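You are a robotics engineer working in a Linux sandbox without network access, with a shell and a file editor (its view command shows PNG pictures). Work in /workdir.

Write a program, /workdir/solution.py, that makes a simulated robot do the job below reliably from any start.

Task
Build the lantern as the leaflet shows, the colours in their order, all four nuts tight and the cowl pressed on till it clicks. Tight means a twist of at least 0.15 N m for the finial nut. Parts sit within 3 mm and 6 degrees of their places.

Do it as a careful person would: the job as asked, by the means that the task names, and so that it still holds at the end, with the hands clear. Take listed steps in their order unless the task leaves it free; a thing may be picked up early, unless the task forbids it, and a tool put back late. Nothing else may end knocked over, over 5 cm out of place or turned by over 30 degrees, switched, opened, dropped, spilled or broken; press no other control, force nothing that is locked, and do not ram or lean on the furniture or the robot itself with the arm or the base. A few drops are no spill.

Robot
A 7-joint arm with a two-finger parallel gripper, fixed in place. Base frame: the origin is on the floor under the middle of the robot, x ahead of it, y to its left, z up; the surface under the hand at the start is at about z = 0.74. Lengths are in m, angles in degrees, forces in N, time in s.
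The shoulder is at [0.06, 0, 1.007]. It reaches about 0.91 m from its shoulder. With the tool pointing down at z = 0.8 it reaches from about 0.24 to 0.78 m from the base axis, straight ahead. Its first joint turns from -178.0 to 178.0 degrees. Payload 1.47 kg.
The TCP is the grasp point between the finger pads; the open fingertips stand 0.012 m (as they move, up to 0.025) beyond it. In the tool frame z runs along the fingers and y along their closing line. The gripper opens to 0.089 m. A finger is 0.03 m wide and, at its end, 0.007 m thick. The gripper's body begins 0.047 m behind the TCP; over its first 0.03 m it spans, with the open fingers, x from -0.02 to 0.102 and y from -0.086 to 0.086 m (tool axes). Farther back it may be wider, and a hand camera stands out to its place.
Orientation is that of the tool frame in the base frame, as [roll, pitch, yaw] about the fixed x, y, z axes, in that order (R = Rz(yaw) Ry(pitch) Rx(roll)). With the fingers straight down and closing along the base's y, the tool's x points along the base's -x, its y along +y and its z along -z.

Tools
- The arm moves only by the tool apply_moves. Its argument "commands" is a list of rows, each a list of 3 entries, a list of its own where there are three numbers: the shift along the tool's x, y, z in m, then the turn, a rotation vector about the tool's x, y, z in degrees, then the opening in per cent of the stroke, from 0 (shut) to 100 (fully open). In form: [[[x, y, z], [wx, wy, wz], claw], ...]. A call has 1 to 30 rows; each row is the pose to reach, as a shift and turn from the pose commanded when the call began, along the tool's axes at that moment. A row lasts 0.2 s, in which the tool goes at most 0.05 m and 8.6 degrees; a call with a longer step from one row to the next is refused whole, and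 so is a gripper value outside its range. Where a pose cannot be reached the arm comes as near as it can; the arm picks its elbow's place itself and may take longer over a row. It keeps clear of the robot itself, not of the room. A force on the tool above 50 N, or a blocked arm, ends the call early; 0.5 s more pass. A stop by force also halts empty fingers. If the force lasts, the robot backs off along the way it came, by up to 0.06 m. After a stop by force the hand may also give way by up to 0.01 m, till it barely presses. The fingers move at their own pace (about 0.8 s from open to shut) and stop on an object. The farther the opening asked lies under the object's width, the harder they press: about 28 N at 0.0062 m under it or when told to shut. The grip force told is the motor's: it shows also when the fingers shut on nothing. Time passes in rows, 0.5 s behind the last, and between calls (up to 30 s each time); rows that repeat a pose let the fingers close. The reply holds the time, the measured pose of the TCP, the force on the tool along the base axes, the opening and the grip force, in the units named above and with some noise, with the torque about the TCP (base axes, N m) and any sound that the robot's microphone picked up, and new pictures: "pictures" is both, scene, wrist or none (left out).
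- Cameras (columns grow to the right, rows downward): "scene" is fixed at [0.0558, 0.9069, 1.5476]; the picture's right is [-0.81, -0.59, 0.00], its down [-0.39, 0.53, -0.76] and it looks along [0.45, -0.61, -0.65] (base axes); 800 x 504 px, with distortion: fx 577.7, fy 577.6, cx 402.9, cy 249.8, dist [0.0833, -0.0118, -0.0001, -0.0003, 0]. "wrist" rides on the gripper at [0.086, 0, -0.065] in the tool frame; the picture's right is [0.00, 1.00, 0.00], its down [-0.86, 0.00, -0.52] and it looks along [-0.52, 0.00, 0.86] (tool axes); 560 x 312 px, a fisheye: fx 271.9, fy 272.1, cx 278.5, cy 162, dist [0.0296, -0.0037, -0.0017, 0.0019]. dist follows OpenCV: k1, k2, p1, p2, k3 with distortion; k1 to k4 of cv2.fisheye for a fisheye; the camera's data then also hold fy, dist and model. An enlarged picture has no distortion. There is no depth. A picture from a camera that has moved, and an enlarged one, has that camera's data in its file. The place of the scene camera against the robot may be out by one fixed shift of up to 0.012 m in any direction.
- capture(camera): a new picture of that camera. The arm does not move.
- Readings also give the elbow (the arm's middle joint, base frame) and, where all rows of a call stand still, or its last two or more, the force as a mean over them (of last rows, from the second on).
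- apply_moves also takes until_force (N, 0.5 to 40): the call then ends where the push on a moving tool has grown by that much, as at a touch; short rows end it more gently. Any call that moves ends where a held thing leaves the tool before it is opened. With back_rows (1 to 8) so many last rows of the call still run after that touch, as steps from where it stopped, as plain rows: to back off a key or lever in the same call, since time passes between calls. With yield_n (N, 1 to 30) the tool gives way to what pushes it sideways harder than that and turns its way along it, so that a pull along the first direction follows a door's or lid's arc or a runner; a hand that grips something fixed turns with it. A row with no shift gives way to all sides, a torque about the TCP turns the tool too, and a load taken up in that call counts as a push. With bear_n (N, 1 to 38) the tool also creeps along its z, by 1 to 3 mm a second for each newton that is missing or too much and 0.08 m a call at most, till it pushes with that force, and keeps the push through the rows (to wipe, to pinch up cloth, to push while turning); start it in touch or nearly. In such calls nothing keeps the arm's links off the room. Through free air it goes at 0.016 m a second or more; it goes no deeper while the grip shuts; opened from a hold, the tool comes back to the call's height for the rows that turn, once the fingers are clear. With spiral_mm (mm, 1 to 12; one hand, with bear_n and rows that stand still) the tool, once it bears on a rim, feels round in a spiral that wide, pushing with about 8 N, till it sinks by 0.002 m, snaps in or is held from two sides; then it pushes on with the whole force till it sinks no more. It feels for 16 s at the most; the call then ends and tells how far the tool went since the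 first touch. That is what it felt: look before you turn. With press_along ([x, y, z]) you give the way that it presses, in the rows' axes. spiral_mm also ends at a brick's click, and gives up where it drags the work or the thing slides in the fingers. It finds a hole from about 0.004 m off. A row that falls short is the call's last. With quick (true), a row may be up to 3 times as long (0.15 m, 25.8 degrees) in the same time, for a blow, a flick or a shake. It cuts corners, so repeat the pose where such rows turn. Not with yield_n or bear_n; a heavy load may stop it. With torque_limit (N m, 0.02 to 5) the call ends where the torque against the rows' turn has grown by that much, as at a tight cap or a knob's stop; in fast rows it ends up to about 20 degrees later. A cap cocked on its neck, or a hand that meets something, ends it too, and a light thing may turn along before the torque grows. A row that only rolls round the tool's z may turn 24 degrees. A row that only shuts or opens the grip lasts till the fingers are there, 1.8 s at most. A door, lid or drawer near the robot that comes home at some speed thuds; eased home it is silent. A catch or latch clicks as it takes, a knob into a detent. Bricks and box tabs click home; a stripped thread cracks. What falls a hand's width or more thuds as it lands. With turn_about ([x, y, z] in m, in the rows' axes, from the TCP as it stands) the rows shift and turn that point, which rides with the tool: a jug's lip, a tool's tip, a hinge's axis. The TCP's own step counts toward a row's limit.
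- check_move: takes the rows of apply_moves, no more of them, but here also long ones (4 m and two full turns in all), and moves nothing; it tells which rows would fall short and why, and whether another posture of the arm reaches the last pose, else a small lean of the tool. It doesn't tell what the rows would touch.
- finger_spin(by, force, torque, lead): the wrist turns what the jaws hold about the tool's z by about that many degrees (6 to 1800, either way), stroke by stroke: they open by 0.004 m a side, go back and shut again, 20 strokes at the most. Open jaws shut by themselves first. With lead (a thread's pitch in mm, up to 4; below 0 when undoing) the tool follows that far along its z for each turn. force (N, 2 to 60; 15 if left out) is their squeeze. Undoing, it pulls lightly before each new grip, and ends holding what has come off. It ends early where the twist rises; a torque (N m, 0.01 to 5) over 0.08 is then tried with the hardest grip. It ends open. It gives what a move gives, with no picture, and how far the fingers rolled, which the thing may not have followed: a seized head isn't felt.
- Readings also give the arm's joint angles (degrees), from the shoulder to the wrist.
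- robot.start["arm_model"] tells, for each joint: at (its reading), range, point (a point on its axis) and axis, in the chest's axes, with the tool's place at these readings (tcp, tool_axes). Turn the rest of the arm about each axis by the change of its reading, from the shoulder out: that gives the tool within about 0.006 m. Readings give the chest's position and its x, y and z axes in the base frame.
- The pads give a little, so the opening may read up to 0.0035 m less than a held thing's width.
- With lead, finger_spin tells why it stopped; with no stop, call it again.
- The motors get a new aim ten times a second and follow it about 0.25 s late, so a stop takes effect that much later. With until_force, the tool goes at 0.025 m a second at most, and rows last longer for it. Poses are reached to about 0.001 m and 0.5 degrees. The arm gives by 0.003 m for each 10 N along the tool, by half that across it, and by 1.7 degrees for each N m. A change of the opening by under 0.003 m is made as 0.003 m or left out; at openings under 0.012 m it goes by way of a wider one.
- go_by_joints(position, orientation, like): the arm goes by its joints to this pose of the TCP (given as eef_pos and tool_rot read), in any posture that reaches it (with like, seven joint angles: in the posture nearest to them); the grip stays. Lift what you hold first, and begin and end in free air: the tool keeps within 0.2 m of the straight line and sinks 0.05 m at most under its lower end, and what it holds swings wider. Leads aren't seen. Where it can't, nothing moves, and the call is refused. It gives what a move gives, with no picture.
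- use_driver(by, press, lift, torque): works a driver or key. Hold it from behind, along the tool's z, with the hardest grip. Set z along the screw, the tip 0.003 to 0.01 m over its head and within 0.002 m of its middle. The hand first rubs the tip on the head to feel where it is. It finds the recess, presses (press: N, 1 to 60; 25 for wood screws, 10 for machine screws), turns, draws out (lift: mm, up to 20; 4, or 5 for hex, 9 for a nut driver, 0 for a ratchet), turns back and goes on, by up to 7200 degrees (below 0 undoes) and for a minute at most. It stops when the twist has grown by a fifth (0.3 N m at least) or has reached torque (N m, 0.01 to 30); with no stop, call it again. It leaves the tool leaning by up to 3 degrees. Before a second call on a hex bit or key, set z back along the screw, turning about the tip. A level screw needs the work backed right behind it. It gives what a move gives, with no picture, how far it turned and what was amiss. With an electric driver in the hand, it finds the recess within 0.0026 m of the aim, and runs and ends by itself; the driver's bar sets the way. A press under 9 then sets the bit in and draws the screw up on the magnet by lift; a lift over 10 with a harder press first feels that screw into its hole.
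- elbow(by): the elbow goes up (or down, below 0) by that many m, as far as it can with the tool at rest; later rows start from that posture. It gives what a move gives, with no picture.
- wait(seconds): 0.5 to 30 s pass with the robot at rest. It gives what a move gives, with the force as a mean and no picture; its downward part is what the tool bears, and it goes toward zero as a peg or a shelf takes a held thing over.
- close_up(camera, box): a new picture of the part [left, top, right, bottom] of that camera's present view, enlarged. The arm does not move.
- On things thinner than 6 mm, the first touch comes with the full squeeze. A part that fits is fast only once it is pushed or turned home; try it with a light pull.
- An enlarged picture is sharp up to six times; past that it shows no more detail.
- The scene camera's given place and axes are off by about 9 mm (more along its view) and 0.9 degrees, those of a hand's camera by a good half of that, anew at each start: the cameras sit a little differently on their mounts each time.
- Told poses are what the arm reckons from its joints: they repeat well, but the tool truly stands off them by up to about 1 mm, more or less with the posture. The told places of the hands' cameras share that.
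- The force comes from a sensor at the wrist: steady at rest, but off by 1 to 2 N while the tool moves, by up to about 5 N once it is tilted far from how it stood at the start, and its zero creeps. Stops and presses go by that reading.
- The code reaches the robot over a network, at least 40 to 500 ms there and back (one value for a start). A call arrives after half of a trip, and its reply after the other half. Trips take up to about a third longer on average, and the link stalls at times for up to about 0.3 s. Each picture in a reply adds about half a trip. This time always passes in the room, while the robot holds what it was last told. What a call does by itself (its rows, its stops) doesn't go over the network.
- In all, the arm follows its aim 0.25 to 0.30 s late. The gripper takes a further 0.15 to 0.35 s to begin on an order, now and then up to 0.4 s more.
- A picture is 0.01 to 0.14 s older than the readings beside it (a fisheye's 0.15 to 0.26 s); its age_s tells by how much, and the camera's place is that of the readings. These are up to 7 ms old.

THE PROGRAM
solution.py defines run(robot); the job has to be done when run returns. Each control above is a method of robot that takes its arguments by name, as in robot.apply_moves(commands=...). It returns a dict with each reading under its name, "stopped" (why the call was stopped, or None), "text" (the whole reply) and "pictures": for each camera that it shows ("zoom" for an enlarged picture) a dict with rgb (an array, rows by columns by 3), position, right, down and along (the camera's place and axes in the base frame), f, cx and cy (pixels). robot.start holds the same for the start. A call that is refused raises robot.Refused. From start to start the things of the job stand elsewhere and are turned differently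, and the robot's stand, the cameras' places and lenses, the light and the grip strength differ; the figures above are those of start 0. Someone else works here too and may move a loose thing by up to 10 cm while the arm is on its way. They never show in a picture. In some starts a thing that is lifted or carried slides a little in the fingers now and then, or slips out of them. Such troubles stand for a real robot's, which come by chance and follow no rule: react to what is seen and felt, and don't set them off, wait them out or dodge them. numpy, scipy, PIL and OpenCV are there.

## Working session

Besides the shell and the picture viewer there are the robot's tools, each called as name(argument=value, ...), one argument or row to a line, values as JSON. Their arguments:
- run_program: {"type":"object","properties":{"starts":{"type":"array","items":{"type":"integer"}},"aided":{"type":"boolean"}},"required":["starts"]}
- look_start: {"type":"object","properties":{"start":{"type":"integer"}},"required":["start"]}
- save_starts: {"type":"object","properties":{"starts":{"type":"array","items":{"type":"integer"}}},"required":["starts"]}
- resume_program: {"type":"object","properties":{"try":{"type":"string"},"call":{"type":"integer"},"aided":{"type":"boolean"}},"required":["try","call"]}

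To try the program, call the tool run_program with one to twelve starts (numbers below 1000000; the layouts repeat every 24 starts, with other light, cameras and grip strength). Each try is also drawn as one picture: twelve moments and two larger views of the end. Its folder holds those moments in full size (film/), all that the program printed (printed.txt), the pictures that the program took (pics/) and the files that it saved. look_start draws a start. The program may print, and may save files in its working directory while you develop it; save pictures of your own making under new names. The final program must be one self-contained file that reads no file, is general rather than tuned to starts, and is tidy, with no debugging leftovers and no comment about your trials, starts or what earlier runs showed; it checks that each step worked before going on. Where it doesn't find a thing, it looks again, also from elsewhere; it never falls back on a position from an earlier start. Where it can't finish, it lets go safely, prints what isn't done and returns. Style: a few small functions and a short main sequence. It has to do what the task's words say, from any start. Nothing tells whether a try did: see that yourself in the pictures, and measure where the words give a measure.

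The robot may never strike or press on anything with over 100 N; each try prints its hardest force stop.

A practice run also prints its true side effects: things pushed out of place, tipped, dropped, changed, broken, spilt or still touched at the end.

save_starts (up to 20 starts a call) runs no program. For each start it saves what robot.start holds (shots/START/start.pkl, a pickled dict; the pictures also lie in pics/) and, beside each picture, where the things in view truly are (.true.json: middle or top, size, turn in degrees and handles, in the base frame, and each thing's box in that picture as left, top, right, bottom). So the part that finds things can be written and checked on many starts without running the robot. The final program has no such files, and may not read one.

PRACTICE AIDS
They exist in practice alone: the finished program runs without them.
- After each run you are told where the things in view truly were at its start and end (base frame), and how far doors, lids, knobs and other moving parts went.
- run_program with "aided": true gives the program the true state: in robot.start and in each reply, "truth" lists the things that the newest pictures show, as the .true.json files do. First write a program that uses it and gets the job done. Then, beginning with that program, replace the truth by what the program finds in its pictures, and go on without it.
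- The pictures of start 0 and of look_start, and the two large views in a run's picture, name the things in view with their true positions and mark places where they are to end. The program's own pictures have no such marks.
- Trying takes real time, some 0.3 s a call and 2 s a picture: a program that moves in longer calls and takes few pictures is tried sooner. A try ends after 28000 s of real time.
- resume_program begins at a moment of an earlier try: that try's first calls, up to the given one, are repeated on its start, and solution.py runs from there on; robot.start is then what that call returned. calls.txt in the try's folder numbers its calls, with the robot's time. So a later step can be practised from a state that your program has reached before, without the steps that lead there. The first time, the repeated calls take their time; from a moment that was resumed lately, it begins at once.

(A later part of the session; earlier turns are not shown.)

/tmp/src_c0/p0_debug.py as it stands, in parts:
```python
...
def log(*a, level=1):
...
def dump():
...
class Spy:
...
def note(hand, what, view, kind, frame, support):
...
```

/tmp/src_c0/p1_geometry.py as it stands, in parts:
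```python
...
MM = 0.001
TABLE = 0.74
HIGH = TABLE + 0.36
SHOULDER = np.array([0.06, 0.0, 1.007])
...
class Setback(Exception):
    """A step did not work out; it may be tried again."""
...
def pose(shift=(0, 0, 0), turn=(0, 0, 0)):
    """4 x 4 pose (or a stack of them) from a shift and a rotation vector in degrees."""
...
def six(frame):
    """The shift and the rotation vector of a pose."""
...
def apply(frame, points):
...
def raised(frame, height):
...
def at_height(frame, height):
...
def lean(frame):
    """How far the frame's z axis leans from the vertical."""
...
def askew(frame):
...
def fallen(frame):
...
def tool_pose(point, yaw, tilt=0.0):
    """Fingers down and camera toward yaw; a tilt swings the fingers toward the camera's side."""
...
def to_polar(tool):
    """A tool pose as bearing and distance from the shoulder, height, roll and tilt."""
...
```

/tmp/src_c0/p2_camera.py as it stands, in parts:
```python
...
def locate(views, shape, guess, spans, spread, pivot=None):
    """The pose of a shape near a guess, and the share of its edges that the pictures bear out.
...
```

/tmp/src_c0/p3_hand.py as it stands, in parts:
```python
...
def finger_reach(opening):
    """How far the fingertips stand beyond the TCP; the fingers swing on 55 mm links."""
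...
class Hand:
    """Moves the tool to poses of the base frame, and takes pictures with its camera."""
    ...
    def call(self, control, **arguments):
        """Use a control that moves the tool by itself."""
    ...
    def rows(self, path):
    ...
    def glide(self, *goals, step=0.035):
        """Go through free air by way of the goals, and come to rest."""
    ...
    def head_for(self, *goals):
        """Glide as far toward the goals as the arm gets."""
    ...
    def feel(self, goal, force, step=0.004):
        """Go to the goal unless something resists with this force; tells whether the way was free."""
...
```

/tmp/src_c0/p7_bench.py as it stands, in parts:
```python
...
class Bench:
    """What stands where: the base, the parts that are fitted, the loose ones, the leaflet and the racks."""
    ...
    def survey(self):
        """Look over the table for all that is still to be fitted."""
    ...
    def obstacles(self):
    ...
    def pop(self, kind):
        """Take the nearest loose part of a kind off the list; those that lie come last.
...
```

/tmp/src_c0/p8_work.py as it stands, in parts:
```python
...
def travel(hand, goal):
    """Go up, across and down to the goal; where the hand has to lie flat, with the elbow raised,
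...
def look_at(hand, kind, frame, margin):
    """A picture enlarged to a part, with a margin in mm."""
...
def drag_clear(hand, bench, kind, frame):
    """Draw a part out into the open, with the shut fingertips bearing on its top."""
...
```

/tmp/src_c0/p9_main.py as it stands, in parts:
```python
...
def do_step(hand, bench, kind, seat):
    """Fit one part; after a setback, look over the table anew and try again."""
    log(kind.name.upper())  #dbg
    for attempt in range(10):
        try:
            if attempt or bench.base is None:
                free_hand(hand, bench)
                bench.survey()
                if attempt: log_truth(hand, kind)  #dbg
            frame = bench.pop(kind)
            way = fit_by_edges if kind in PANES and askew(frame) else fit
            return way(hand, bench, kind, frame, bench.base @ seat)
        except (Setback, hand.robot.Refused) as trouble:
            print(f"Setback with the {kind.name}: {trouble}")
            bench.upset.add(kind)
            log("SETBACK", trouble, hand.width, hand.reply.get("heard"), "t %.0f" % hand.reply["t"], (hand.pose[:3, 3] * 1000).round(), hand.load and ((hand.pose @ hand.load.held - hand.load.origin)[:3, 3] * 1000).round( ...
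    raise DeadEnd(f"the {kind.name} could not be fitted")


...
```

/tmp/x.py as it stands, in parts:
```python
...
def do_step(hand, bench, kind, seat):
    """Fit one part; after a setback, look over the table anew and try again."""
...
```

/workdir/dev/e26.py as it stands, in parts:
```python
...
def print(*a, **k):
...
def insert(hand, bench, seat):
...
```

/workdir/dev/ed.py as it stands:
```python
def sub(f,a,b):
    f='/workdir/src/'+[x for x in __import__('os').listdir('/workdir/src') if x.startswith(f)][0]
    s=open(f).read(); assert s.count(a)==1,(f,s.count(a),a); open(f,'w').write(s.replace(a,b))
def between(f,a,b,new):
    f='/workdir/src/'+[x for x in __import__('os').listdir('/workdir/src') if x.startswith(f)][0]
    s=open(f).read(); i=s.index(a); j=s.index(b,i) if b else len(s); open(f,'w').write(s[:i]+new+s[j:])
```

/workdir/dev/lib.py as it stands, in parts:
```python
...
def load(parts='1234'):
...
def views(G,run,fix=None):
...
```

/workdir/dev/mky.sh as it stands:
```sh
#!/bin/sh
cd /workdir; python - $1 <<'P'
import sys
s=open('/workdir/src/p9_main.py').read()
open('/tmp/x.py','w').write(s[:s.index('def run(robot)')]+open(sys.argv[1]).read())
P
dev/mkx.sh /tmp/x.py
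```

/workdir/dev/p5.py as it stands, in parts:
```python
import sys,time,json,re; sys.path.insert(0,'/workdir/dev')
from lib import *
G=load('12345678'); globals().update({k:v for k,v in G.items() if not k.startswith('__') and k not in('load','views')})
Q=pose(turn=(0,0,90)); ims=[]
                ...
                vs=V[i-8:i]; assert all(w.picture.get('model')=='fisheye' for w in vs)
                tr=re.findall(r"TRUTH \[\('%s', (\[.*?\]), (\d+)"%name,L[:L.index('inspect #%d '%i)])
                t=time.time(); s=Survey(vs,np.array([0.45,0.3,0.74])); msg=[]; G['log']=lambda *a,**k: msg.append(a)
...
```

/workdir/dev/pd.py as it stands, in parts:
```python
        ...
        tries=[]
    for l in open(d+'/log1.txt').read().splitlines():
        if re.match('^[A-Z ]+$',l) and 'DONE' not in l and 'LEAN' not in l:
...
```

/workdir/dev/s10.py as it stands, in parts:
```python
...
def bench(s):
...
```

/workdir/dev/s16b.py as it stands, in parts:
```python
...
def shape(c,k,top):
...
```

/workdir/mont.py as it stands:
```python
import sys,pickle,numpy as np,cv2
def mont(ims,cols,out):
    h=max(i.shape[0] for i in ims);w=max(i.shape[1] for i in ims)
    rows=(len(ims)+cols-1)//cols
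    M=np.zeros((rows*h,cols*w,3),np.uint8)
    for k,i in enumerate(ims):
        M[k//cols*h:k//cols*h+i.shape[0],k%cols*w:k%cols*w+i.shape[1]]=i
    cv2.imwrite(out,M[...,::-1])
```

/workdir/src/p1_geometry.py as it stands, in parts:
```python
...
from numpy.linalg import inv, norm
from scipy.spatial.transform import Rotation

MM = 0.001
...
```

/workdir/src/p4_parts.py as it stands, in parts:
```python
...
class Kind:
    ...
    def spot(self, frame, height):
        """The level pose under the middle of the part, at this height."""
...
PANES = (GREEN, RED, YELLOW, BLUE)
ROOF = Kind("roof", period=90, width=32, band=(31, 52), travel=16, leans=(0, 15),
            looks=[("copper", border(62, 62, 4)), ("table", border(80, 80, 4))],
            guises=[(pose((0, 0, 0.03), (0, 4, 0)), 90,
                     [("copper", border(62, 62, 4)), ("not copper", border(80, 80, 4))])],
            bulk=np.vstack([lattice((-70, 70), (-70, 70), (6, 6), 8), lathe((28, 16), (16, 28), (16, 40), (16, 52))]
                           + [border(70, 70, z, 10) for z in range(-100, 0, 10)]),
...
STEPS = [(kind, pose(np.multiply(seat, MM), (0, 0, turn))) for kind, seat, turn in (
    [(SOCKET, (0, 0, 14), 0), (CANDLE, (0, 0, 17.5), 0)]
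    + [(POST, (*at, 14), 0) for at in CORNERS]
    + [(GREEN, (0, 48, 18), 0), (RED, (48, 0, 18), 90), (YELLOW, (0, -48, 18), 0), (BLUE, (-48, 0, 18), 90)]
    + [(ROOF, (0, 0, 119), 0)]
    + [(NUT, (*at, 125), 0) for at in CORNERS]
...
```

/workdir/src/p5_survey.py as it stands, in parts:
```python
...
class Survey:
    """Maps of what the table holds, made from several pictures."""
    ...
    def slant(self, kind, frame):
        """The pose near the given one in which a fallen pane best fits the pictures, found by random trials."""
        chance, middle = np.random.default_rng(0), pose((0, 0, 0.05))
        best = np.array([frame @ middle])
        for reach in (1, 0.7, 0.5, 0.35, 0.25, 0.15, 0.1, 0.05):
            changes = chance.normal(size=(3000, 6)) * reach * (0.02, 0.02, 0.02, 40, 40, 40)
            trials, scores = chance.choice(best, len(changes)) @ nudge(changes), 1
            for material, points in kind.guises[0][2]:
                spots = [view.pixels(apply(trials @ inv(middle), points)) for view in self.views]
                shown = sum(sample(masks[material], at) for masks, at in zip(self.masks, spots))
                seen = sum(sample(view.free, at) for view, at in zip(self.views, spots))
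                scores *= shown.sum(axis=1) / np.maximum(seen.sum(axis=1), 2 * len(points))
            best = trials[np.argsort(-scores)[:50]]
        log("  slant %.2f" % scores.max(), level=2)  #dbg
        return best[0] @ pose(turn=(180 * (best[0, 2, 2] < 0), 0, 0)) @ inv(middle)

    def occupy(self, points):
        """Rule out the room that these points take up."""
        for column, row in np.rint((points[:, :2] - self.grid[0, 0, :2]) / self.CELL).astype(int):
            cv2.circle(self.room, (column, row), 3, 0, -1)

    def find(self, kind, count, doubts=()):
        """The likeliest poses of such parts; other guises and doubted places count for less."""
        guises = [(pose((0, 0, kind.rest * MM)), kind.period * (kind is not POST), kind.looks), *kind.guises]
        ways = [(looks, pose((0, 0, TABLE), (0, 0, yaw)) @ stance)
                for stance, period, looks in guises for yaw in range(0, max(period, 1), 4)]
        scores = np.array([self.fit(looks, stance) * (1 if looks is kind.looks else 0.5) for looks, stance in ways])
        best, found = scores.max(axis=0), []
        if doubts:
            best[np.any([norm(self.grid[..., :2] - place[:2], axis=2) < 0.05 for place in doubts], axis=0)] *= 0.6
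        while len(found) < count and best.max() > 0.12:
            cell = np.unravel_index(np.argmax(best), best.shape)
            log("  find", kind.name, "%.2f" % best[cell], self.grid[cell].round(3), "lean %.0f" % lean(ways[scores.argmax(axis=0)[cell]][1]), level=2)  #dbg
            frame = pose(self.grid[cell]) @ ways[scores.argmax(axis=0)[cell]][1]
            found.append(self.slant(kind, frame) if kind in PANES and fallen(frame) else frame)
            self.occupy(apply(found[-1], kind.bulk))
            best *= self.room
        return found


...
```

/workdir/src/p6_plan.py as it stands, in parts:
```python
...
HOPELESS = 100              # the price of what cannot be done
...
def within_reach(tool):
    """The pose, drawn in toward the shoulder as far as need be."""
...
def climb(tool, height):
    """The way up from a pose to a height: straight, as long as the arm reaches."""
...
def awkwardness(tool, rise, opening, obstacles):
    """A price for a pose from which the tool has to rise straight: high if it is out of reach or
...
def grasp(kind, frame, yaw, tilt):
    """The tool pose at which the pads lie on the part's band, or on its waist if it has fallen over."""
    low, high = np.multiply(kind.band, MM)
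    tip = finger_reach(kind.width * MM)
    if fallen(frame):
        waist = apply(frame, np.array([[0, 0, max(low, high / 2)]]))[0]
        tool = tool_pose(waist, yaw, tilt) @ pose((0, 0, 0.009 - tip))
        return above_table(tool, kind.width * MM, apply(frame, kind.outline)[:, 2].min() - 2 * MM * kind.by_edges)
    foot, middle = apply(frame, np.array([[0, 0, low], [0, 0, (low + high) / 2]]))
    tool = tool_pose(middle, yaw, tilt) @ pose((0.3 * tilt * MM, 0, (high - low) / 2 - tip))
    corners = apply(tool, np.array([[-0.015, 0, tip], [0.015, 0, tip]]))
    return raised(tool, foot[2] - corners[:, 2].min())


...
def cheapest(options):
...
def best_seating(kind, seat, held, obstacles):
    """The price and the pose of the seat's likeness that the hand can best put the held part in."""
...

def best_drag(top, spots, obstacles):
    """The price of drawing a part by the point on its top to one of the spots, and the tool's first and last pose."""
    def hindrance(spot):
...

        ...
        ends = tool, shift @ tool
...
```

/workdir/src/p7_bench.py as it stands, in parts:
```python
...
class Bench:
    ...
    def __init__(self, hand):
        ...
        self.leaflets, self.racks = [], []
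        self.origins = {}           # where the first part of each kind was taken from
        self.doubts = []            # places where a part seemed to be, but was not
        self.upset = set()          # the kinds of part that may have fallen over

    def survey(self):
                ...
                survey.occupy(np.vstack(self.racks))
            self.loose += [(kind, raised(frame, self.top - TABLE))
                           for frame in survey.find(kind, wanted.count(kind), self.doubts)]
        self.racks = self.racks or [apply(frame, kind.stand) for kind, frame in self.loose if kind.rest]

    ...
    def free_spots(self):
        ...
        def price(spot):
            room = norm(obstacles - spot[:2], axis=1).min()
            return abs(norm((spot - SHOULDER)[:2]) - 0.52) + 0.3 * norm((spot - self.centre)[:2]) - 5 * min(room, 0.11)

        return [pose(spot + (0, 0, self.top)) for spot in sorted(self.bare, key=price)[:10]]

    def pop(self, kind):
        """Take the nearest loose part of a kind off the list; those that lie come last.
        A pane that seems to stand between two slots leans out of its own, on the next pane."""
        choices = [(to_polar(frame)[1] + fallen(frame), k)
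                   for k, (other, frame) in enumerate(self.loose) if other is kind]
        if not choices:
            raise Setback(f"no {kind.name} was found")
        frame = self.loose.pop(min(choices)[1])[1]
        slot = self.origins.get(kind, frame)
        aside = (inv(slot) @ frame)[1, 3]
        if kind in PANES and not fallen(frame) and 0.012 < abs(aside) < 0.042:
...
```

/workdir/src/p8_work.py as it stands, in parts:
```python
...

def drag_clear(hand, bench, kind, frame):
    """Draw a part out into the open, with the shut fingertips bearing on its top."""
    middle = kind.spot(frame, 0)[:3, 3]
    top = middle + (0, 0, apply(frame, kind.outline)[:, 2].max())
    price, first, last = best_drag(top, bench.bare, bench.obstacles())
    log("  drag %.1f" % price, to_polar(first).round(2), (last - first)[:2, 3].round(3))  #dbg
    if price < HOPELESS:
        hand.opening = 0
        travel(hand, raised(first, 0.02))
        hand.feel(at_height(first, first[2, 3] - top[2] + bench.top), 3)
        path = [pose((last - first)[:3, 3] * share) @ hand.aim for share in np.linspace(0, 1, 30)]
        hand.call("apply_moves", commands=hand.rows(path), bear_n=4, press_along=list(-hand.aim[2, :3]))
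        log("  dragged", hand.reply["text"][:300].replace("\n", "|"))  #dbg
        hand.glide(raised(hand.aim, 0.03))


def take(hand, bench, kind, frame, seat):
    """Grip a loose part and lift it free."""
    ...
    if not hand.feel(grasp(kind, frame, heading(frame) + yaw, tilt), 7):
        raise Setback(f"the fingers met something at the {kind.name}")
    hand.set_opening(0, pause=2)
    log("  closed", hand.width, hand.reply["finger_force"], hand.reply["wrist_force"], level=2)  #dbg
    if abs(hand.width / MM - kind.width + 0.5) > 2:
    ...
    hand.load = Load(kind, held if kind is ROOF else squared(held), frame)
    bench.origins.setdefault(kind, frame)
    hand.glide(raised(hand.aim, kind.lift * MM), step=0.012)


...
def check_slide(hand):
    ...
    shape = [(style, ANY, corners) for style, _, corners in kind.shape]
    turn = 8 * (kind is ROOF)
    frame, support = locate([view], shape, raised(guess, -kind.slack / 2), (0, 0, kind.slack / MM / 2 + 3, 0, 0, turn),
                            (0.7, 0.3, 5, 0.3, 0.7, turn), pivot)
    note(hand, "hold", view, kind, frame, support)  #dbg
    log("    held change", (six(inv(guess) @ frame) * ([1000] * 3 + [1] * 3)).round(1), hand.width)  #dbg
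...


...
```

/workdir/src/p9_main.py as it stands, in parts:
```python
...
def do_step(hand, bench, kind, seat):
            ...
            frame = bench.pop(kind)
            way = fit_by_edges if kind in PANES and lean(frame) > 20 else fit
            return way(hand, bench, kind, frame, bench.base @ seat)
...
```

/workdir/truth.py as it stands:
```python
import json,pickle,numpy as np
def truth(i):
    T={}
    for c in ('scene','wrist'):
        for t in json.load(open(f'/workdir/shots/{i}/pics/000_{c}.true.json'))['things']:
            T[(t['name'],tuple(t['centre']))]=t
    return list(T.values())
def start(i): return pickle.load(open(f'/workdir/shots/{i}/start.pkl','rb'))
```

```bash
cd /workdir && python - <<'P'
import sys; sys.path.insert(0,'/workdir/dev')
from ed import *
sub('p1','from scipy.spatial.transform import Rotation\n','from scipy.spatial import KDTree\nfrom scipy.spatial.transform import Rotation\n')
sub('p5','''            frame = pose(self.grid[cell]) @ ways[scores.argmax(axis=0)[cell]][1]
            found.append(self.slant(kind, frame) if kind in PANES and fallen(frame) else frame)
''','''            found.append(pose(self.grid[cell]) @ ways[scores.argmax(axis=0)[cell]][1])
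''')
sub('p5','''        """The pose near the given one in which a fallen pane best fits the pictures, found by random trials."""
''','''        """The pose near the given one in which an upset pane best fits the pictures, found by random trials.
        If it is upright, it stands in its slot or on top of the rack."""
''')
sub('p5','''        return best[0] @ pose(turn=(180 * (best[0, 2, 2] < 0), 0, 0)) @ inv(middle)
''','''        frame = best[0] @ pose(turn=(180 * (best[0, 2, 2] < 0), 0, 0)) @ inv(middle)
        log("  slanted", six(frame).round(3), "lean %.0f" % lean(frame), level=2)  #dbg
        return frame if lean(frame) > 15 else kind.spot(frame, TABLE + 0.012 + 0.02 * (frame[2, 3] > TABLE + 0.024))
''')
between('p6','def best_drag',None,'''def best_drag(body, spots, obstacles):
    """The price of drawing the part with these points out to one of the spots, and the tool's way for it."""
    top, plan = np.r_[body[:, :2].mean(axis=0), body[:, 2].max()], KDTree(obstacles[:, :2])

    def hindrance(spot):
        shift = (spot - top) * (1, 1, 0)
        swept = np.vstack(body + np.linspace(0, shift, int(norm(shift) / 0.015) + 2)[:, None])
        gaps, nearest = plan.query(swept[:, :2])
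        hits = np.sum((gaps < 0.007) & (obstacles[nearest, 2] > swept[:, 2])) / len(body)
        stretch = max(abs(norm((spot - SHOULDER)[:2]) - 0.5), 0.1)
        return norm(shift) + 3 * hits + 3 * stretch - 30 * min(plan.query(spot[:2])[0], 0.085)

    shifts, options = pose(np.linspace(0, (min(spots, key=hindrance) - top) * (1, 1, 0), 30)), []
    for yaw, tilt in product(range(0, 360, 15), (0, 15, 30, 45)):
        way = shifts @ tool_pose(top, yaw, tilt) @ pose((0.015 * (tilt > 0), 0, -finger_reach(0)))
        options.append((max(awkwardness(tool, 0.03, 0, obstacles) for tool in way[[0, 9, 19, 29]]), way))
    return cheapest(options)


''')
between('p8','def drag_clear','def take','''def drag_clear(hand, bench, kind, frame):
    """Draw a part out into the open, with the shut fingertips bearing on its top."""
    price, way = best_drag(apply(frame, kind.bulk), bench.bare, bench.obstacles())
    log("  drag %.1f" % price, to_polar(way[0]).round(2), (way[-1] - way[0])[:2, 3].round(3))  #dbg
    if price < HOPELESS:
        hand.head_for(*climb(hand.aim, TABLE + 0.15))
        hand.opening, bench.pushed = 0, True
        travel(hand, raised(way[0], 0.02))
        hand.feel(at_height(way[0], bench.top + 0.025), 3)
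        path = [at_height(tool, hand.aim[2, 3]) for tool in way]
        hand.call("apply_moves", commands=hand.rows(path), bear_n=4, press_along=list(-hand.aim[2, :3]))
        log("  dragged", hand.reply["text"][:300].replace("\\n", "|"))  #dbg
        hand.head_for(raised(hand.aim, 0.03))


''')
sub('p8','''7):
        raise Setback(f"the fingers met something at the {kind.name}")
''','''7):
        if fallen(frame):
            drag_clear(hand, bench, kind, frame)
        raise Setback(f"the fingers met something at the {kind.name}")
''')
sub('p8','''    bench.origins.setdefault(kind, frame)
''','')
sub('p7','''        self.origins = {}           # where the first part of each kind was taken from
''','')
between('p7','    def pop(self',None,'''    def pop(self, kind):
        """Take the nearest loose part of a kind off the list; those that lie come last."""
        choices = [(to_polar(frame)[1] + fallen(frame), k)
                   for k, (other, frame) in enumerate(self.loose) if other is kind]
        if not choices:
            raise Setback(f"no {kind.name} was found")
        return self.loose.pop(min(choices)[1])[1]


''')
sub('p7','''            self.loose += [(kind, raised(frame, self.top - TABLE))
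                           for frame in survey.find(kind, wanted.count(kind), self.doubts)]
''','''            for frame in survey.find(kind, wanted.count(kind), self.doubts):
                frame = survey.slant(kind, frame) if kind in PANES and kind in self.upset else frame
                self.loose.append((kind, raised(frame, self.top - TABLE)))
''')
sub('p7','''            return abs(norm((spot - SHOULDER)[:2]) - 0.52) + 0.3 * norm((spot - self.centre)[:2]) - 5 * min(room, 0.11)
''','''            stretch = abs(norm((spot - SHOULDER)[:2]) - 0.52) + (spot[0] < 0)
            return stretch + 0.3 * norm((spot - self.centre)[:2]) - 5 * min(room, 0.11)
''')
P
cat > dev/p6.py <<'P'
import sys,time,json,re; sys.path.insert(0,'/workdir/dev')
from lib import *
G=load('12345678'); globals().update({k:v for k,v in G.items() if not k.startswith('__') and k not in('load','views')})
for d in sorted(sum([glob.glob('runs/%s*'%a) for a in sys.argv[1:]],[])):
    V=views(G,d[5:]); seen=set(); L=open(d+'/log1.txt').read()
    for i,v in enumerate(V):
        for what,name,frame,sup in v.rec['fits']:
            if what=='inspect' and 'pane' in name and all(w.picture.get('model')=='fisheye' for w in V[i-8:i]):
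                tr=re.findall(r"TRUTH \[\('%s', (\[.*?\]), (\d+)"%name,L[:L.index('inspect #%d '%i)])
                if not tr or 45<int(tr[-1][1])<135 or (name,tr[-1]) in seen: continue
                seen.add((name,tr[-1])); kind=[k for k in PANES if k.name==name][0]
                s=Survey(V[i-8:i],np.array([0.45,0.3,0.74])); msg=[]; G['log']=lambda *a,**k: msg.append(a)
                f0=s.find(kind,1)
                if not f0: print(d[5:],name,'none'); continue
                f1=s.slant(kind,f0[0])
                c=lambda f: ((apply(f,np.array([[0,0,.05]]))[0]-eval(tr[-1][0]))*1000).round()
                print(d[5:],name[:3],tr[-1],msg[0][2],c(f0[0]),'l%.0f'%lean(f0[0]),msg[1][0],msg[2][1][2],msg[2][2],c(f1))
P
python dev/p6.py 060 061 034_start25 040_start48 046_start77 057_start86 058
```

```text
034_start25 yel ('[0.348, 0.52, 0.802]', '0') 0.44 [2. 0. 0.] l0   slant 0.60 0.76 lean 4 [-0. -1.  0.]
040_start48 yel ('[0.499, 0.315, 0.802]', '0') 0.48 [3. 5. 0.] l0   slant 0.73 0.755 lean 4 [2. 1. 0.]
046_start77 red ('[0.602, 0.486, 0.802]', '0') 0.41 [4. 2. 0.] l0   slant 0.57 0.752 lean 6 [5. 5. 0.]
057_start86 gre ('[0.432, 0.42, 0.802]', '0') 0.28 [-2.  4.  0.] l0   slant 0.49 0.754 lean 5 [ 3. -4.  0.]
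060_start90 gre ('[0.594, 0.407, 0.816]', '31') 0.40 [  0.  13. -14.] l0   slant 0.67 0.766 lean 32 [ 3.  9. -8.]
060_start91 gre ('[0.489, 0.434, 0.816]', '31') 0.34 [  1.  34. -14.] l0   slant 0.97 0.776 lean 32 [ 1. -3.  2.]
060_start92 gre ('[0.614, 0.312, 0.816]', '32') 0.33 [  0.  -8. -14.] l0   slant 1.00 0.77 lean 33 [-1.  2. -4.]
060_start93 gre ('[0.002, 0.516, 0.816]', '31') 0.35 [ -8.   0. -14.] l0   slant 0.76 0.77 lean 33 [-2.  0. -3.]
060_start93 yel ('[-0.054, 0.391, 0.802]', '4') 0.27 [-4. -3.  0.] l0   slant 0.50 0.752 lean 16 [-12. -12.  -2.]
060_start93 blu ('[-0.018, 0.477, 0.802]', '3') 0.42 [ 0. -1.  0.] l0   slant 0.62 0.758 lean 7 [1. 0. 0.]
060_start94 red ('[0.703, 0.301, 0.802]', '0') 0.25 [3. 3. 0.] l0   slant 0.52 0.754 lean 8 [9. 3. 0.]
060_start94 yel ('[0.592, 0.191, 0.808]', '12') 0.20 [  2.  33. -34.] l90   slant 0.77 0.76 lean 14 [ 0. -0. -6.]
061_start91 gre ('[0.469, 0.41, 0.822]', '0') 0.22 [  9.  22. -20.] l0   slant 0.71 0.772 lean 1 [1. 1. 0.]
061_start92 gre ('[0.593, 0.271, 0.822]', '0') 0.23 [  9.  41. -20.] l0   slant 0.63 0.772 lean 1 [-0.  3.  0.]
```

```bash
cd /workdir && python - <<'P'
import sys; sys.path.insert(0,'/workdir/dev')
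from ed import *
between('p5','        frame = best[0] @ pose(turn','    def occupy','''        seen = best[0] @ pose(turn=(180 * (best[0, 2, 2] < 0), 0, 0)) @ inv(middle)
        log("  slanted", six(seen).round(3), "lean %.0f" % lean(seen), level=2)  #dbg
        if lean(seen) > 22:
            return seen
        return kind.spot(seen, seen[2, 3]) if seen[2, 3] > TABLE + 0.024 or fallen(frame) else frame

''')
sub('p5','''        If it is upright, it stands in its slot or on top of the rack."""''','''        One that is upright and low is taken to be back in its slot."""''')
sub('p9','''kind in PANES and lean(frame) > 20 else fit''','''kind in PANES and askew(frame) else fit''')
sub('p8','''    turn = 8 * (kind is ROOF)
    frame, support = locate([view], shape, raised(guess, -kind.slack / 2), (0, 0, kind.slack / MM / 2 + 3, 0, 0, turn),
                            (0.7, 0.3, 5, 0.3, 0.7, turn), pivot)
''','''    turn = 8 * (kind is ROOF)
    frame, support = locate([view], shape, raised(guess, -kind.slack / 2), (0, 0, kind.slack / MM / 2 + 3, 0, 0, turn),
                            (0.7, 0.3, 5, 0.3, 0.7, turn), pivot)
''')
P
cat > dev/e28.py <<'P'

real_insert = insert
DROPPED = set()
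import builtins
def print(*a, **k):
    if k: builtins.print(*a, **k)
def drop(hand, bench, seat, lo, hi):
    kind = hand.load.kind
    _, seat = best_seating(kind, seat, hand.load.held, bench.obstacles())
    goal = raised(seat, kind.travel * MM + kind.slack + 0.003) @ inv(hand.load.held)
    height = TABLE + 0.19 + norm(hand.load.held[:3, 3])
    up, down = climb(hand.aim, height), climb(goal, height)[::-1]
    across = [within_reach(frame) for frame in hand.path(up[-1], down[0], 0.035)]
    k = int(RNG.uniform(lo, hi) * len(across))
    hand.glide(*up, *across[:max(k - 2, 0)])
    path = across[max(k - 2, 0):k + 2]
    rows = hand.rows(path); hand.opening = (kind.width + 12) * MM; later = hand.rows(path)
    hand.call("apply_moves", commands=rows[:1] + later[1:] + later[-1:] * 3)
    hand.load = None
    raise Setback("DROP %d/%d" % (k, len(across)))
def insert(hand, bench, seat):
    n = len(bench.fitted)
    if hand.load.kind.by_edges:
        _, s = best_seating(hand.load.kind, seat, hand.load.held, bench.obstacles())
        travel(hand, raised(s, (hand.load.kind.travel + 3) * MM + hand.load.kind.slack) @ inv(hand.load.held))
        v = look_at(hand, hand.load.kind, hand.pose @ hand.load.held, 25); note(hand, "edge", v, hand.load.kind, hand.pose @ hand.load.held, 0)
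    if n in DROPPED or hand.load.kind not in PANES: return real_insert(hand, bench, seat)
    DROPPED.add(n)
    drop(hand, bench, seat, 0, 0.8)

def run(robot):
    global RNG
    robot = Spy(robot)
    hand = Hand(robot); bench = Bench(hand)
    RNG = np.random.default_rng(SEED + int(abs(robot.start["pictures"]["scene"]["f"]) * 1000) + int(abs(robot.start["eef_pos"][1]) * 1e4))
    for kind, seat in STEPS[:10]:
        try:
            do_step(hand, bench, kind, seat); log("  DONE")
        except Exception as t:
            log("  LOST", t)
            if not isinstance(t, DeadEnd): log(traceback.format_exc())
            break
    hand.head_for(*climb(hand.aim, HIGH))
    dump()
SEED = 1
P
dev/mky.sh dev/e28.py && python dev/p6.py 061_start91
```

```text
061_start91 gre ('[0.469, 0.41, 0.822]', '0') 0.22 [  9.  22. -20.] l0   slant 0.71 0.772 lean 1 [ 1.  1. -0.]
```

run_program(
  starts=[87,88,89,90,91,92],
  aided=true,
)

```text
start 87: the program ran to its end; ended at 1566 s after 756 calls; force stops 0; side effects: lantern yellow was dropped, not set down; lantern green was dropped, not set down; lantern blue was dropped, not set down; lantern red was dropped, not set down; picture: runs/063_start87/film.png
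truly, at the start (base frame, m): candle socket middle [0.408, 0.042, 0.75], turned 159.0 degrees; votive candle middle [0.543, -0.252, 0.767], turned -173.0 degrees; corner post middle [0.639, 0.043, 0.818], turned -93.0 degrees; blue pane middle [0.642, 0.426, 0.802], turned -81.0 degrees; corner post middle [0.635, -0.017, 0.818], turned -93.0 degrees; yellow pane middle [0.543, 0.411, 0.802], turned -81.0 degrees; corner post middle [0.632, -0.077, 0.818], turned -93.0 degrees; red pane middle [0.692, 0.434, 0.802], turned -81.0 degrees; corner post middle [0.629, -0.137, 0.818], turned -93.0 degrees; green pane middle [0.593, 0.418, 0.802], turned -81.0 degrees; lantern roof middle [0.569, 0.598, 0.766], turned 161.0 degrees; finial nut middle [0.795, -0.108, 0.749], turned -104.0 degrees; finial nut middle [0.685, 0.192, 0.749], turned -167.0 degrees; finial nut middle [0.515, -0.021, 0.749], turned -160.0 degrees; finial nut middle [0.649, -0.206, 0.749], turned 133.0 degrees; chimney cowl middle [0.46, -0.086, 0.753], turned -134.0 degrees
truly, at the end (base frame, m): candle socket middle [0.55, 0.2, 0.764], turned 159.0 degrees; votive candle middle [0.55, 0.2, 0.785], turned -128.0 degrees; corner post middle [0.598, 0.152, 0.807], turned -89.0 degrees; blue pane middle [0.501, 0.199, 0.809], turned 90.0 degrees; corner post middle [0.598, 0.248, 0.807], turned -177.0 degrees; yellow pane middle [0.55, 0.151, 0.809], turned 0.0 degrees; corner post middle [0.502, 0.248, 0.807], turned -1.0 degrees; red pane middle [0.598, 0.199, 0.809], turned 90.0 degrees; corner post middle [0.502, 0.152, 0.807], turned -90.0 degrees; green pane middle [0.549, 0.247, 0.809], turned 180.0 degrees; lantern roof middle [0.569, 0.598, 0.766], turned 161.0 degrees; finial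 nut middle [0.795, -0.108, 0.749], turned -104.0 degrees; finial nut middle [0.685, 0.191, 0.749], turned -167.0 degrees; finial nut middle [0.515, -0.021, 0.749], turned -160.0 degrees; finial nut middle [0.649, -0.206, 0.749], turned 133.0 degrees; chimney cowl middle [0.46, -0.086, 0.753], turned -134.0 degrees

start 88: the program ran to its end; ended at 1287 s after 534 calls; force stops 0; side effects: none; picture: runs/063_start88/film.png
truly, at the start (base frame, m): candle socket middle [0.716, 0.047, 0.75], turned -44.0 degrees; votive candle middle [0.412, -0.367, 0.767], turned -93.0 degrees; corner post middle [0.665, -0.089, 0.818], turned -89.0 degrees; blue pane middle [0.641, 0.327, 0.802], turned -100.0 degrees; corner post middle [0.666, -0.149, 0.818], turned -89.0 degrees; yellow pane middle [0.542, 0.345, 0.802], turned -100.0 degrees; corner post middle [0.668, -0.209, 0.818], turned -89.0 degrees; red pane middle [0.69, 0.318, 0.802], turned -100.0 degrees; corner post middle [0.669, -0.269, 0.818], turned -89.0 degrees; green pane middle [0.591, 0.336, 0.802], turned -100.0 degrees; lantern roof middle [0.52, 0.513, 0.766], turned -8.0 degrees; finial nut middle [0.548, -0.1, 0.749], turned 133.0 degrees; finial nut middle [0.591, -0.05, 0.749], turned 111.0 degrees; finial nut middle [0.416, 0.175, 0.749], turned -61.0 degrees; finial nut middle [0.755, -0.333, 0.749], turned -34.0 degrees; chimney cowl middle [0.544, -0.183, 0.753], turned -165.0 degrees
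truly, at the end (base frame, m): candle socket middle [0.551, 0.1, 0.764], turned -45.0 degrees; votive candle middle [0.55, 0.101, 0.785], turned -40.0 degrees; corner post middle [0.598, 0.148, 0.807], turned 0.0 degrees; blue pane middle [0.641, 0.328, 0.802], turned -100.0 degrees; corner post middle [0.598, 0.052, 0.807], turned 0.0 degrees; yellow pane middle [0.546, 0.349, 0.802], turned -100.0 degrees; corner post middle [0.502, 0.148, 0.807], turned 0.0 degrees; red pane middle [0.69, 0.319, 0.802], turned -100.0 degrees; corner post middle [0.502, 0.052, 0.807], turned -90.0 degrees; green pane middle [0.465, 0.271, 0.758], turned -106.0 degrees; lantern roof middle [0.52, 0.513, 0.766], turned -8.0 degrees; finial nut middle [0.548, -0.1, 0.749], turned 133.0 degrees; finial nut middle [0.591, -0.05, 0.749], turned 111.0 degrees; finial nut middle [0.416, 0.175, 0.749], turned -61.0 degrees; finial nut middle [0.755, -0.333, 0.749], turned -34.0 degrees; chimney cowl middle [0.544, -0.183, 0.753], turned -165.0 degrees

start 89: the program ran to its end; ended at 1048 s after 513 calls; force stops 0; side effects: none; picture: runs/063_start89/film.png
truly, at the start (base frame, m): candle socket middle [0.406, -0.06, 0.75], turned -9.0 degrees; votive candle middle [0.417, 0.206, 0.767], turned 42.0 degrees; corner post middle [0.692, 0.117, 0.818], turned -113.0 degrees; blue pane middle [0.471, 0.451, 0.802], turned -81.0 degrees; corner post middle [0.669, 0.061, 0.818], turned -113.0 degrees; yellow pane middle [0.372, 0.436, 0.802], turned -81.0 degrees; corner post middle [0.645, 0.006, 0.818], turned -113.0 degrees; red pane middle [0.521, 0.459, 0.802], turned -81.0 degrees; corner post middle [0.622, -0.049, 0.818], turned -113.0 degrees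; green pane middle [0.422, 0.444, 0.802], turned -81.0 degrees; lantern roof middle [0.542, 0.681, 0.766], turned 104.0 degrees; finial nut middle [0.676, 0.239, 0.749], turned 104.0 degrees; finial nut middle [0.369, 0.279, 0.749], turned 115.0 degrees; finial nut middle [0.451, -0.195, 0.749], turned -11.0 degrees; finial nut middle [0.733, -0.187, 0.749], turned -163.0 degrees; chimney cowl middle [0.532, -0.134, 0.753], turned -64.0 degrees
truly, at the end (base frame, m): candle socket middle [0.551, 0.251, 0.764], turned 7.0 degrees; votive candle middle [0.551, 0.25, 0.785], turned 24.0 degrees; corner post middle [0.502, 0.202, 0.807], turned -90.0 degrees; blue pane middle [0.471, 0.452, 0.802], turned -81.0 degrees; corner post middle [0.502, 0.298, 0.807], turned 180.0 degrees; yellow pane middle [0.372, 0.436, 0.802], turned -81.0 degrees; corner post middle [0.598, 0.202, 0.807], turned 180.0 degrees; red pane middle [0.521, 0.459, 0.802], turned -81.0 degrees; corner post middle [0.598, 0.298, 0.807], turned 177.0 degrees; green pane middle [0.602, 0.411, 0.759], turned 109.0 degrees; lantern roof middle [0.542, 0.681, 0.766], turned 104.0 degrees; finial nut middle [0.676, 0.239, 0.749], turned 104.0 degrees; finial nut middle [0.369, 0.279, 0.749], turned 115.0 degrees; finial nut middle [0.451, -0.195, 0.749], turned -11.0 degrees; finial nut middle [0.733, -0.187, 0.749], turned -163.0 degrees; chimney cowl middle [0.532, -0.134, 0.753], turned -64.0 degrees

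start 90: the program ran to its end; ended at 1043 s after 510 calls; force stops 0; side effects: none; picture: runs/063_start90/film.png
truly, at the start (base frame, m): candle socket middle [0.407, 0.152, 0.75], turned -177.0 degrees; votive candle middle [0.438, -0.269, 0.767], turned 115.0 degrees; corner post middle [0.638, 0.039, 0.818], turned -89.0 degrees; blue pane middle [0.673, 0.39, 0.802], turned -103.0 degrees; corner post middle [0.639, -0.021, 0.818], turned -89.0 degrees; yellow pane middle [0.575, 0.412, 0.802], turned -103.0 degrees; corner post middle [0.64, -0.081, 0.818], turned -89.0 degrees; red pane middle [0.722, 0.379, 0.802], turned -103.0 degrees; corner post middle [0.641, -0.141, 0.818], turned -89.0 degrees; green pane middle [0.624, 0.401, 0.802], turned -103.0 degrees; lantern roof middle [0.591, 0.592, 0.766], turned 118.0 degrees; finial nut middle [0.672, 0.132, 0.749], turned -159.0 degrees; finial nut middle [0.498, 0.044, 0.749], turned -163.0 degrees; finial nut middle [0.425, -0.061, 0.749], turned 34.0 degrees; finial nut middle [0.754, -0.079, 0.749], turned -44.0 degrees; chimney cowl middle [0.448, -0.121, 0.753], turned 114.0 degrees
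truly, at the end (base frame, m): candle socket middle [0.55, 0.201, 0.764], turned 153.0 degrees; votive candle middle [0.55, 0.201, 0.785], turned 160.0 degrees; corner post middle [0.598, 0.248, 0.807], turned 177.0 degrees; blue pane middle [0.673, 0.39, 0.802], turned -103.0 degrees; corner post middle [0.598, 0.152, 0.807], turned 0.0 degrees; yellow pane middle [0.575, 0.412, 0.802], turned -103.0 degrees; corner post middle [0.501, 0.249, 0.807], turned 0.0 degrees; red pane middle [0.722, 0.379, 0.802], turned -103.0 degrees; corner post middle [0.502, 0.152, 0.807], turned -90.0 degrees; green pane middle [0.552, 0.298, 0.771], turned -175.0 degrees; lantern roof middle [0.591, 0.592, 0.766], turned 118.0 degrees; finial nut middle [0.672, 0.132, 0.749], turned -159.0 degrees; finial nut middle [0.498, 0.044, 0.749], turned -163.0 degrees; finial nut middle [0.425, -0.061, 0.749], turned 34.0 degrees; finial nut middle [0.754, -0.079, 0.749], turned -44.0 degrees; chimney cowl middle [0.448, -0.121, 0.753], turned 114.0 degrees

start 91: the program ran to its end; ended at 720 s after 321 calls; force stops 0; side effects: none; picture: runs/063_start91/film.png
truly, at the start (base frame, m): candle socket middle [0.364, 0.28, 0.75], turned -35.0 degrees; votive candle middle [0.413, 0.04, 0.767], turned -161.0 degrees; corner post middle [0.614, 0.113, 0.818], turned -102.0 degrees; blue pane middle [0.508, 0.439, 0.802], turned -76.0 degrees; corner post middle [0.602, 0.054, 0.818], turned -102.0 degrees; yellow pane middle [0.411, 0.414, 0.802], turned -76.0 degrees; corner post middle [0.59, -0.004, 0.818], turned -102.0 degrees; red pane middle [0.557, 0.451, 0.802], turned -76.0 degrees; corner post middle [0.578, -0.063, 0.818], turned -102.0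 degrees; green pane middle [0.46, 0.427, 0.802], turned -76.0 degrees; lantern roof middle [0.495, 0.627, 0.766], turned -100.0 degrees; finial nut middle [0.312, -0.033, 0.749], turned 127.0 degrees; finial nut middle [0.623, 0.191, 0.749], turned -100.0 degrees; finial nut middle [0.532, -0.178, 0.749], turned 47.0 degrees; finial nut middle [0.692, -0.201, 0.749], turned 1.0 degrees; chimney cowl middle [0.444, -0.138, 0.753], turned 165.0 degrees
truly, at the end (base frame, m): candle socket middle [0.5, 0.25, 0.764], turned -19.0 degrees; votive candle middle [0.5, 0.25, 0.785], turned -146.0 degrees; corner post middle [0.452, 0.202, 0.807], turned -90.0 degrees; blue pane middle [0.508, 0.439, 0.802], turned -76.0 degrees; corner post middle [0.452, 0.298, 0.807], turned 179.0 degrees; yellow pane middle [0.411, 0.414, 0.802], turned -76.0 degrees; corner post middle [0.548, 0.202, 0.807], turned 180.0 degrees; red pane middle [0.557, 0.451, 0.802], turned -76.0 degrees; corner post middle [0.549, 0.298, 0.807], turned 179.0 degrees; green pane middle [0.5, 0.319, 0.778], turned -179.0 degrees; lantern roof middle [0.495, 0.627, 0.766], turned -100.0 degrees; finial nut middle [0.312, -0.033, 0.749], turned 127.0 degrees; finial nut middle [0.623, 0.191, 0.749], turned -100.0 degrees; finial nut middle [0.532, -0.178, 0.749], turned 47.0 degrees; finial nut middle [0.692, -0.201, 0.749], turned 1.0 degrees; chimney cowl middle [0.444, -0.138, 0.753], turned 165.0 degrees

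start 92: the program ran to its end; ended at 1368 s after 595 calls; force stops 0; side effects: none; picture: runs/063_start92/film.png
truly, at the start (base frame, m): candle socket middle [0.827, -0.072, 0.75], turned 79.0 degrees; votive candle middle [0.468, 0.04, 0.767], turned -96.0 degrees; corner post middle [0.611, -0.057, 0.818], turned -82.0 degrees; blue pane middle [0.634, 0.313, 0.802], turned -85.0 degrees; corner post middle [0.619, -0.117, 0.818], turned -82.0 degrees; yellow pane middle [0.534, 0.305, 0.802], turned -85.0 degrees; corner post middle [0.627, -0.176, 0.818], turned -82.0 degrees; red pane middle [0.684, 0.317, 0.802], turned -85.0 degrees; corner post middle [0.635, -0.236, 0.818], turned -82.0 degrees; green pane middle [0.584, 0.309, 0.802], turned -85.0 degrees; lantern roof middle [0.637, 0.525, 0.766], turned -54.0 degrees; finial nut middle [0.743, 0.135, 0.749], turned -17.0 degrees; finial nut middle [0.466, -0.075, 0.749], turned -39.0 degrees; finial nut middle [0.525, -0.101, 0.749], turned 5.0 degrees; finial nut middle [0.507, -0.354, 0.749], turned 82.0 degrees; chimney cowl middle [0.441, -0.339, 0.753], turned -9.0 degrees
truly, at the end (base frame, m): corner post middle [0.649, 0.147, 0.807], turned 0.0 degrees; blue pane middle [0.627, 0.312, 0.802], turned -86.0 degrees; corner post middle [0.648, 0.052, 0.807], turned -1.0 degrees; yellow pane middle [0.604, 0.196, 0.756], turned -123.0 degrees; corner post middle [0.552, 0.148, 0.807], turned 0.0 degrees; red pane middle [0.649, 0.1, 0.809], turned -90.0 degrees; corner post middle [0.552, 0.052, 0.807], turned -90.0 degrees; green pane middle [0.601, 0.118, 0.803], turned -14.0 degrees; lantern roof middle [0.637, 0.525, 0.766], turned -54.0 degrees; finial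 nut middle [0.743, 0.133, 0.749], turned -18.0 degrees; finial nut middle [0.466, -0.075, 0.749], turned -39.0 degrees; finial nut middle [0.525, -0.101, 0.749], turned 5.0 degrees; finial nut middle [0.507, -0.354, 0.749], turned 82.0 degrees; chimney cowl middle [0.441, -0.339, 0.753], turned -9.0 degrees; slotted block middle [0.604, 0.311, 0.756], turned -86.0 degrees; lantern base middle [0.6, 0.1, 0.807], turned -90.0 degrees
```

```bash
cd /workdir; python dev/pd.py 063 | cut -c1-215
```

```text
== 063_start87
GREEN PANE
    DROP 3/14
    [0.573,0.305,0.754]85 | insp 0.70 e1.0 | g113.2 r178 t0 l83 | drag 10.3 [-0.181 0.045] | hand cannot get at green pane
    ..x1
    [0.435,0.336,0.742]90 | insp 0.90 e0.9 | g20.0 r-45 t60 l88 | near 0.58 e1.3 | drag 0.0 [-0.009 0.015] | fingers met something at green pane
    ..x3
    [0.427,0.351,0.742]90 | insp 0.94 e0.6 | g19.8 r-47 t60 l88 | near 0.57 e1.0 | seat 6.1 | d6 58. | d12 58. | d6 54. | d12 56.6 | d6 57.5 | d12 -6.8 | pressed 0.4 | DONE
RED PANE
    DROP 2/7
    [0.643,0.217,0.781]90 | insp 0.82 e0.7 | g101.1 r-31 t-10 l90 | drag 0.0 [0.073 -0.047] | hand cannot get at red pane
    [0.669,0.214,0.756]76 | insp 0.78 e0.7 | g78.9 r69 t0 l76 | near 0.58 e0.6 | park 31.3 | insp 0.89 e0.6 | g31.7 r-8 t-25 l90 | near 0.61 e1.0 | seat 25.3 | d6 53.7 | d12 -10.1 | pressed 0.1 | DONE
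YELLOW PANE
    DROP 1/13
    [0.507,0.313,0.753]80 | insp 0.81 e1.6 | g60.1 r39 t0 l102 | near 0.51 e1.0 | park 31.0 | insp 0.86 e0.7 | g18.2 r-6 t-25 l90 | near 0.59 e1.7 | seat 11.4 | d6 -10.1 | pressed 0.1 | DONE
BLUE PANE
    DROP 0/8
    [0.666,0.311,0.742]90 | insp 0.86 e0.9 | g79.8 r-76 t0 l89 | near 0.53 e1.3 | drag 2.0 [0.123 -0.141] | fingers met something at blue pane
    [0.786,0.172,0.742]90 | insp 0.87 e0.9 | g40.1 r120 t-25 l90 | near 0.74 e0.3 | seat 22.9 | d6 -9.5 | pressed 0.3 | DONE
== 063_start88
GREEN PANE
    DROP 2/11
    [0.508,0.274,0.763]90 | insp 0.76 e0.6 | g128.8 r-57 t5 l89 | drag 1.2 [-0.106 0.024] | hand cannot get at green pane
    ..x8
    LOST
== 063_start89
GREEN PANE
    DROP 9/14
    [0.576,0.372,0.781]90 | insp 0.73 e1.4 | g136.1 r-26 t-5 l90 | drag 1.5 [0.055 0.048] | hand cannot get at green pane
    ..x8
    LOST
== 063_start90
GREEN PANE
    DROP 3/11
    [0.553,0.293,0.772]74 | insp 0.83 e1.1 | g111.6 r-114 t-5 l106 | drag 0.4 [-0.104 0.064] | hand cannot get at green pane
    ..x8
    LOST
== 063_start91
GREEN PANE
    DROP 5/14
    [0.5,0.319,0.778]86 | insp 0.67 e0.8 | g112.9 r-121 t0 l93 | drag 112.9 [0.152 0.017] | hand cannot get at green pane
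    ..x8
    LOST
== 063_start92
GREEN PANE
    DROP 1/13
    [0.586,0.283,0.782]80 | insp 0.79 e0.5 | g75.6 r-26 t15 l101 | near 0.49 e0.8 | park 32.4 | insp 0.87 e1.4 | g29.2 r-2 t60 l91 | near 0.68 e1.4 | drag 0.0 [-0.002 0.001] | fingers met something at green pane
    [0.463,-0.209,0.742]90 | insp 0.86 e1.0 | g34.6 r-3 t-30 l89 | near 0.50 e0.9 | seat 8.8 | d6 57.5 | d12 57.5 | d6 46.8 | d12 46.8 | d6 46.7 | d12 46.6 | d6 45.3 | d12 45.2 | d6 46.7 | d12 46.2 | d6 45.2 | d12 4
RED PANE
    DROP 0/6
    [0.74,0.208,0.742]90 | insp 0.90 e0.5 | g79.5 r-39 t0 l88 | near 0.59 e1.2 | drag 156.9 [0.121 -0.057] | fingers met something at red pane
    [0.74,0.208,0.742]90 | insp 0.88 e0.4 | g79.1 r-39 t0 l88 | near 0.72 e0.9 | park 30.0 | insp 0.92 e1.8 | g44.9 r-3 t-30 l90 | near 0.59 e0.7 | seat 20.3 | d6 54.4 | d12 54. | d6 -13.7 | pressed 0.5 | DONE
YELLOW PANE
    DROP 4/13
    [0.604,0.196,0.756]82 | insp 0.83 e1.1 | g136.3 r-49 t20 l97 | drag 128.1 [0.147 0.027] | hand cannot get at yellow pane
    ..x8
    LOST
```

```bash
cd /workdir && grep -h " edge #" runs/063_*/log1.txt | sed 's/.*sup 0.00//' ; grep -h -A1 "  drag " runs/063_start88/log1.txt | grep -v "^--" | cut -c1-260 | head -4; python - <<'P'
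import sys; sys.path.insert(0,'/workdir/dev')
from lib import *
G=load('12345678')
ims=[]
for s,name in ((88,'green'),(89,'green'),(90,'green'),(91,'green'),(92,'yellow')):
    V=views(G,'063_start%d'%s)
    I=[i for i,v in enumerate(V) for w,n,f,su in v.rec['fits'] if w=='inspect' and name in n and G['lean'](f)>45]
    for i in (I[0],I[0]+1,I[-1]):
        im=(255*(V[i].rgb/255.)**0.7).astype(np.uint8); k=230/max(im.shape[:2]); im=cv2.resize(im,None,fx=k,fy=k,interpolation=cv2.INTER_AREA); cv2.putText(im,str(s),(3,14),0,0.5,(255,255,255),1); ims.append(im)
M=np.zeros((3*230,5*230,3),np.uint8)
for k,im in enumerate(ims): M[k%3*230:k%3*230+im.shape[0],k//3*230:k//3*230+im.shape[1]]=im
cv2.imwrite('v/wedged.png',M[...,::-1])
P
```

```text
 t 892 err [-0.8 -0.9 -0.6] tilt 1/0 dyaw 89.6
 t 1151 err [-0.1  0.5  0. ] tilt 179/0 dyaw -89.7
 t 1306 err [-0.9  1.6 -0.4] tilt 179/0 dyaw -90.0
 t 1526 err [1.4 0.5 0.3] tilt 180/0 dyaw 89.7
 t 579 err [ 0.1  1.6 -0.3] tilt 180/0 dyaw -90.0
 t 870 err [1.  0.3 0.1] tilt 0/0 dyaw 89.9
  drag 1.2 [31.5   0.53  0.81 -1.5   0.  ] [-0.106  0.024]
  dragged t: 478.2|eef_pos: [0.4013, 0.2986, 0.7659]|tool_rot: [179.9, 0.1, 30.1]|wrist_force: [0.8, 0.2, 0.1]|torque: [-0.03, 0.12, -0.01]|width: 0.0|finger_force: 22.3|joint angles: [39.8, 17.7, 1.4, 132.2, -1.0, 30.2, 11.9]|elbow: [0.166, 0.09, 1.2699]|join
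  drag 0.2 [33.52  0.5   0.81 41.48  0.  ] [-0.077  0.021]
  dragged t: 577.2|eef_pos: [0.4035, 0.2986, 0.7639]|tool_rot: [179.8, 0.0, 75.1]|wrist_force: [2.1, -0.8, 4.2]|torque: [-0.09, 0.05, 0.02]|width: 0.0|finger_force: 22.6|joint angles: [33.8, 18.3, 7.0, 132.0, -4.7, 29.9, -30.6]|elbow: [0.1741, 0.084, 1.2689]|j
```

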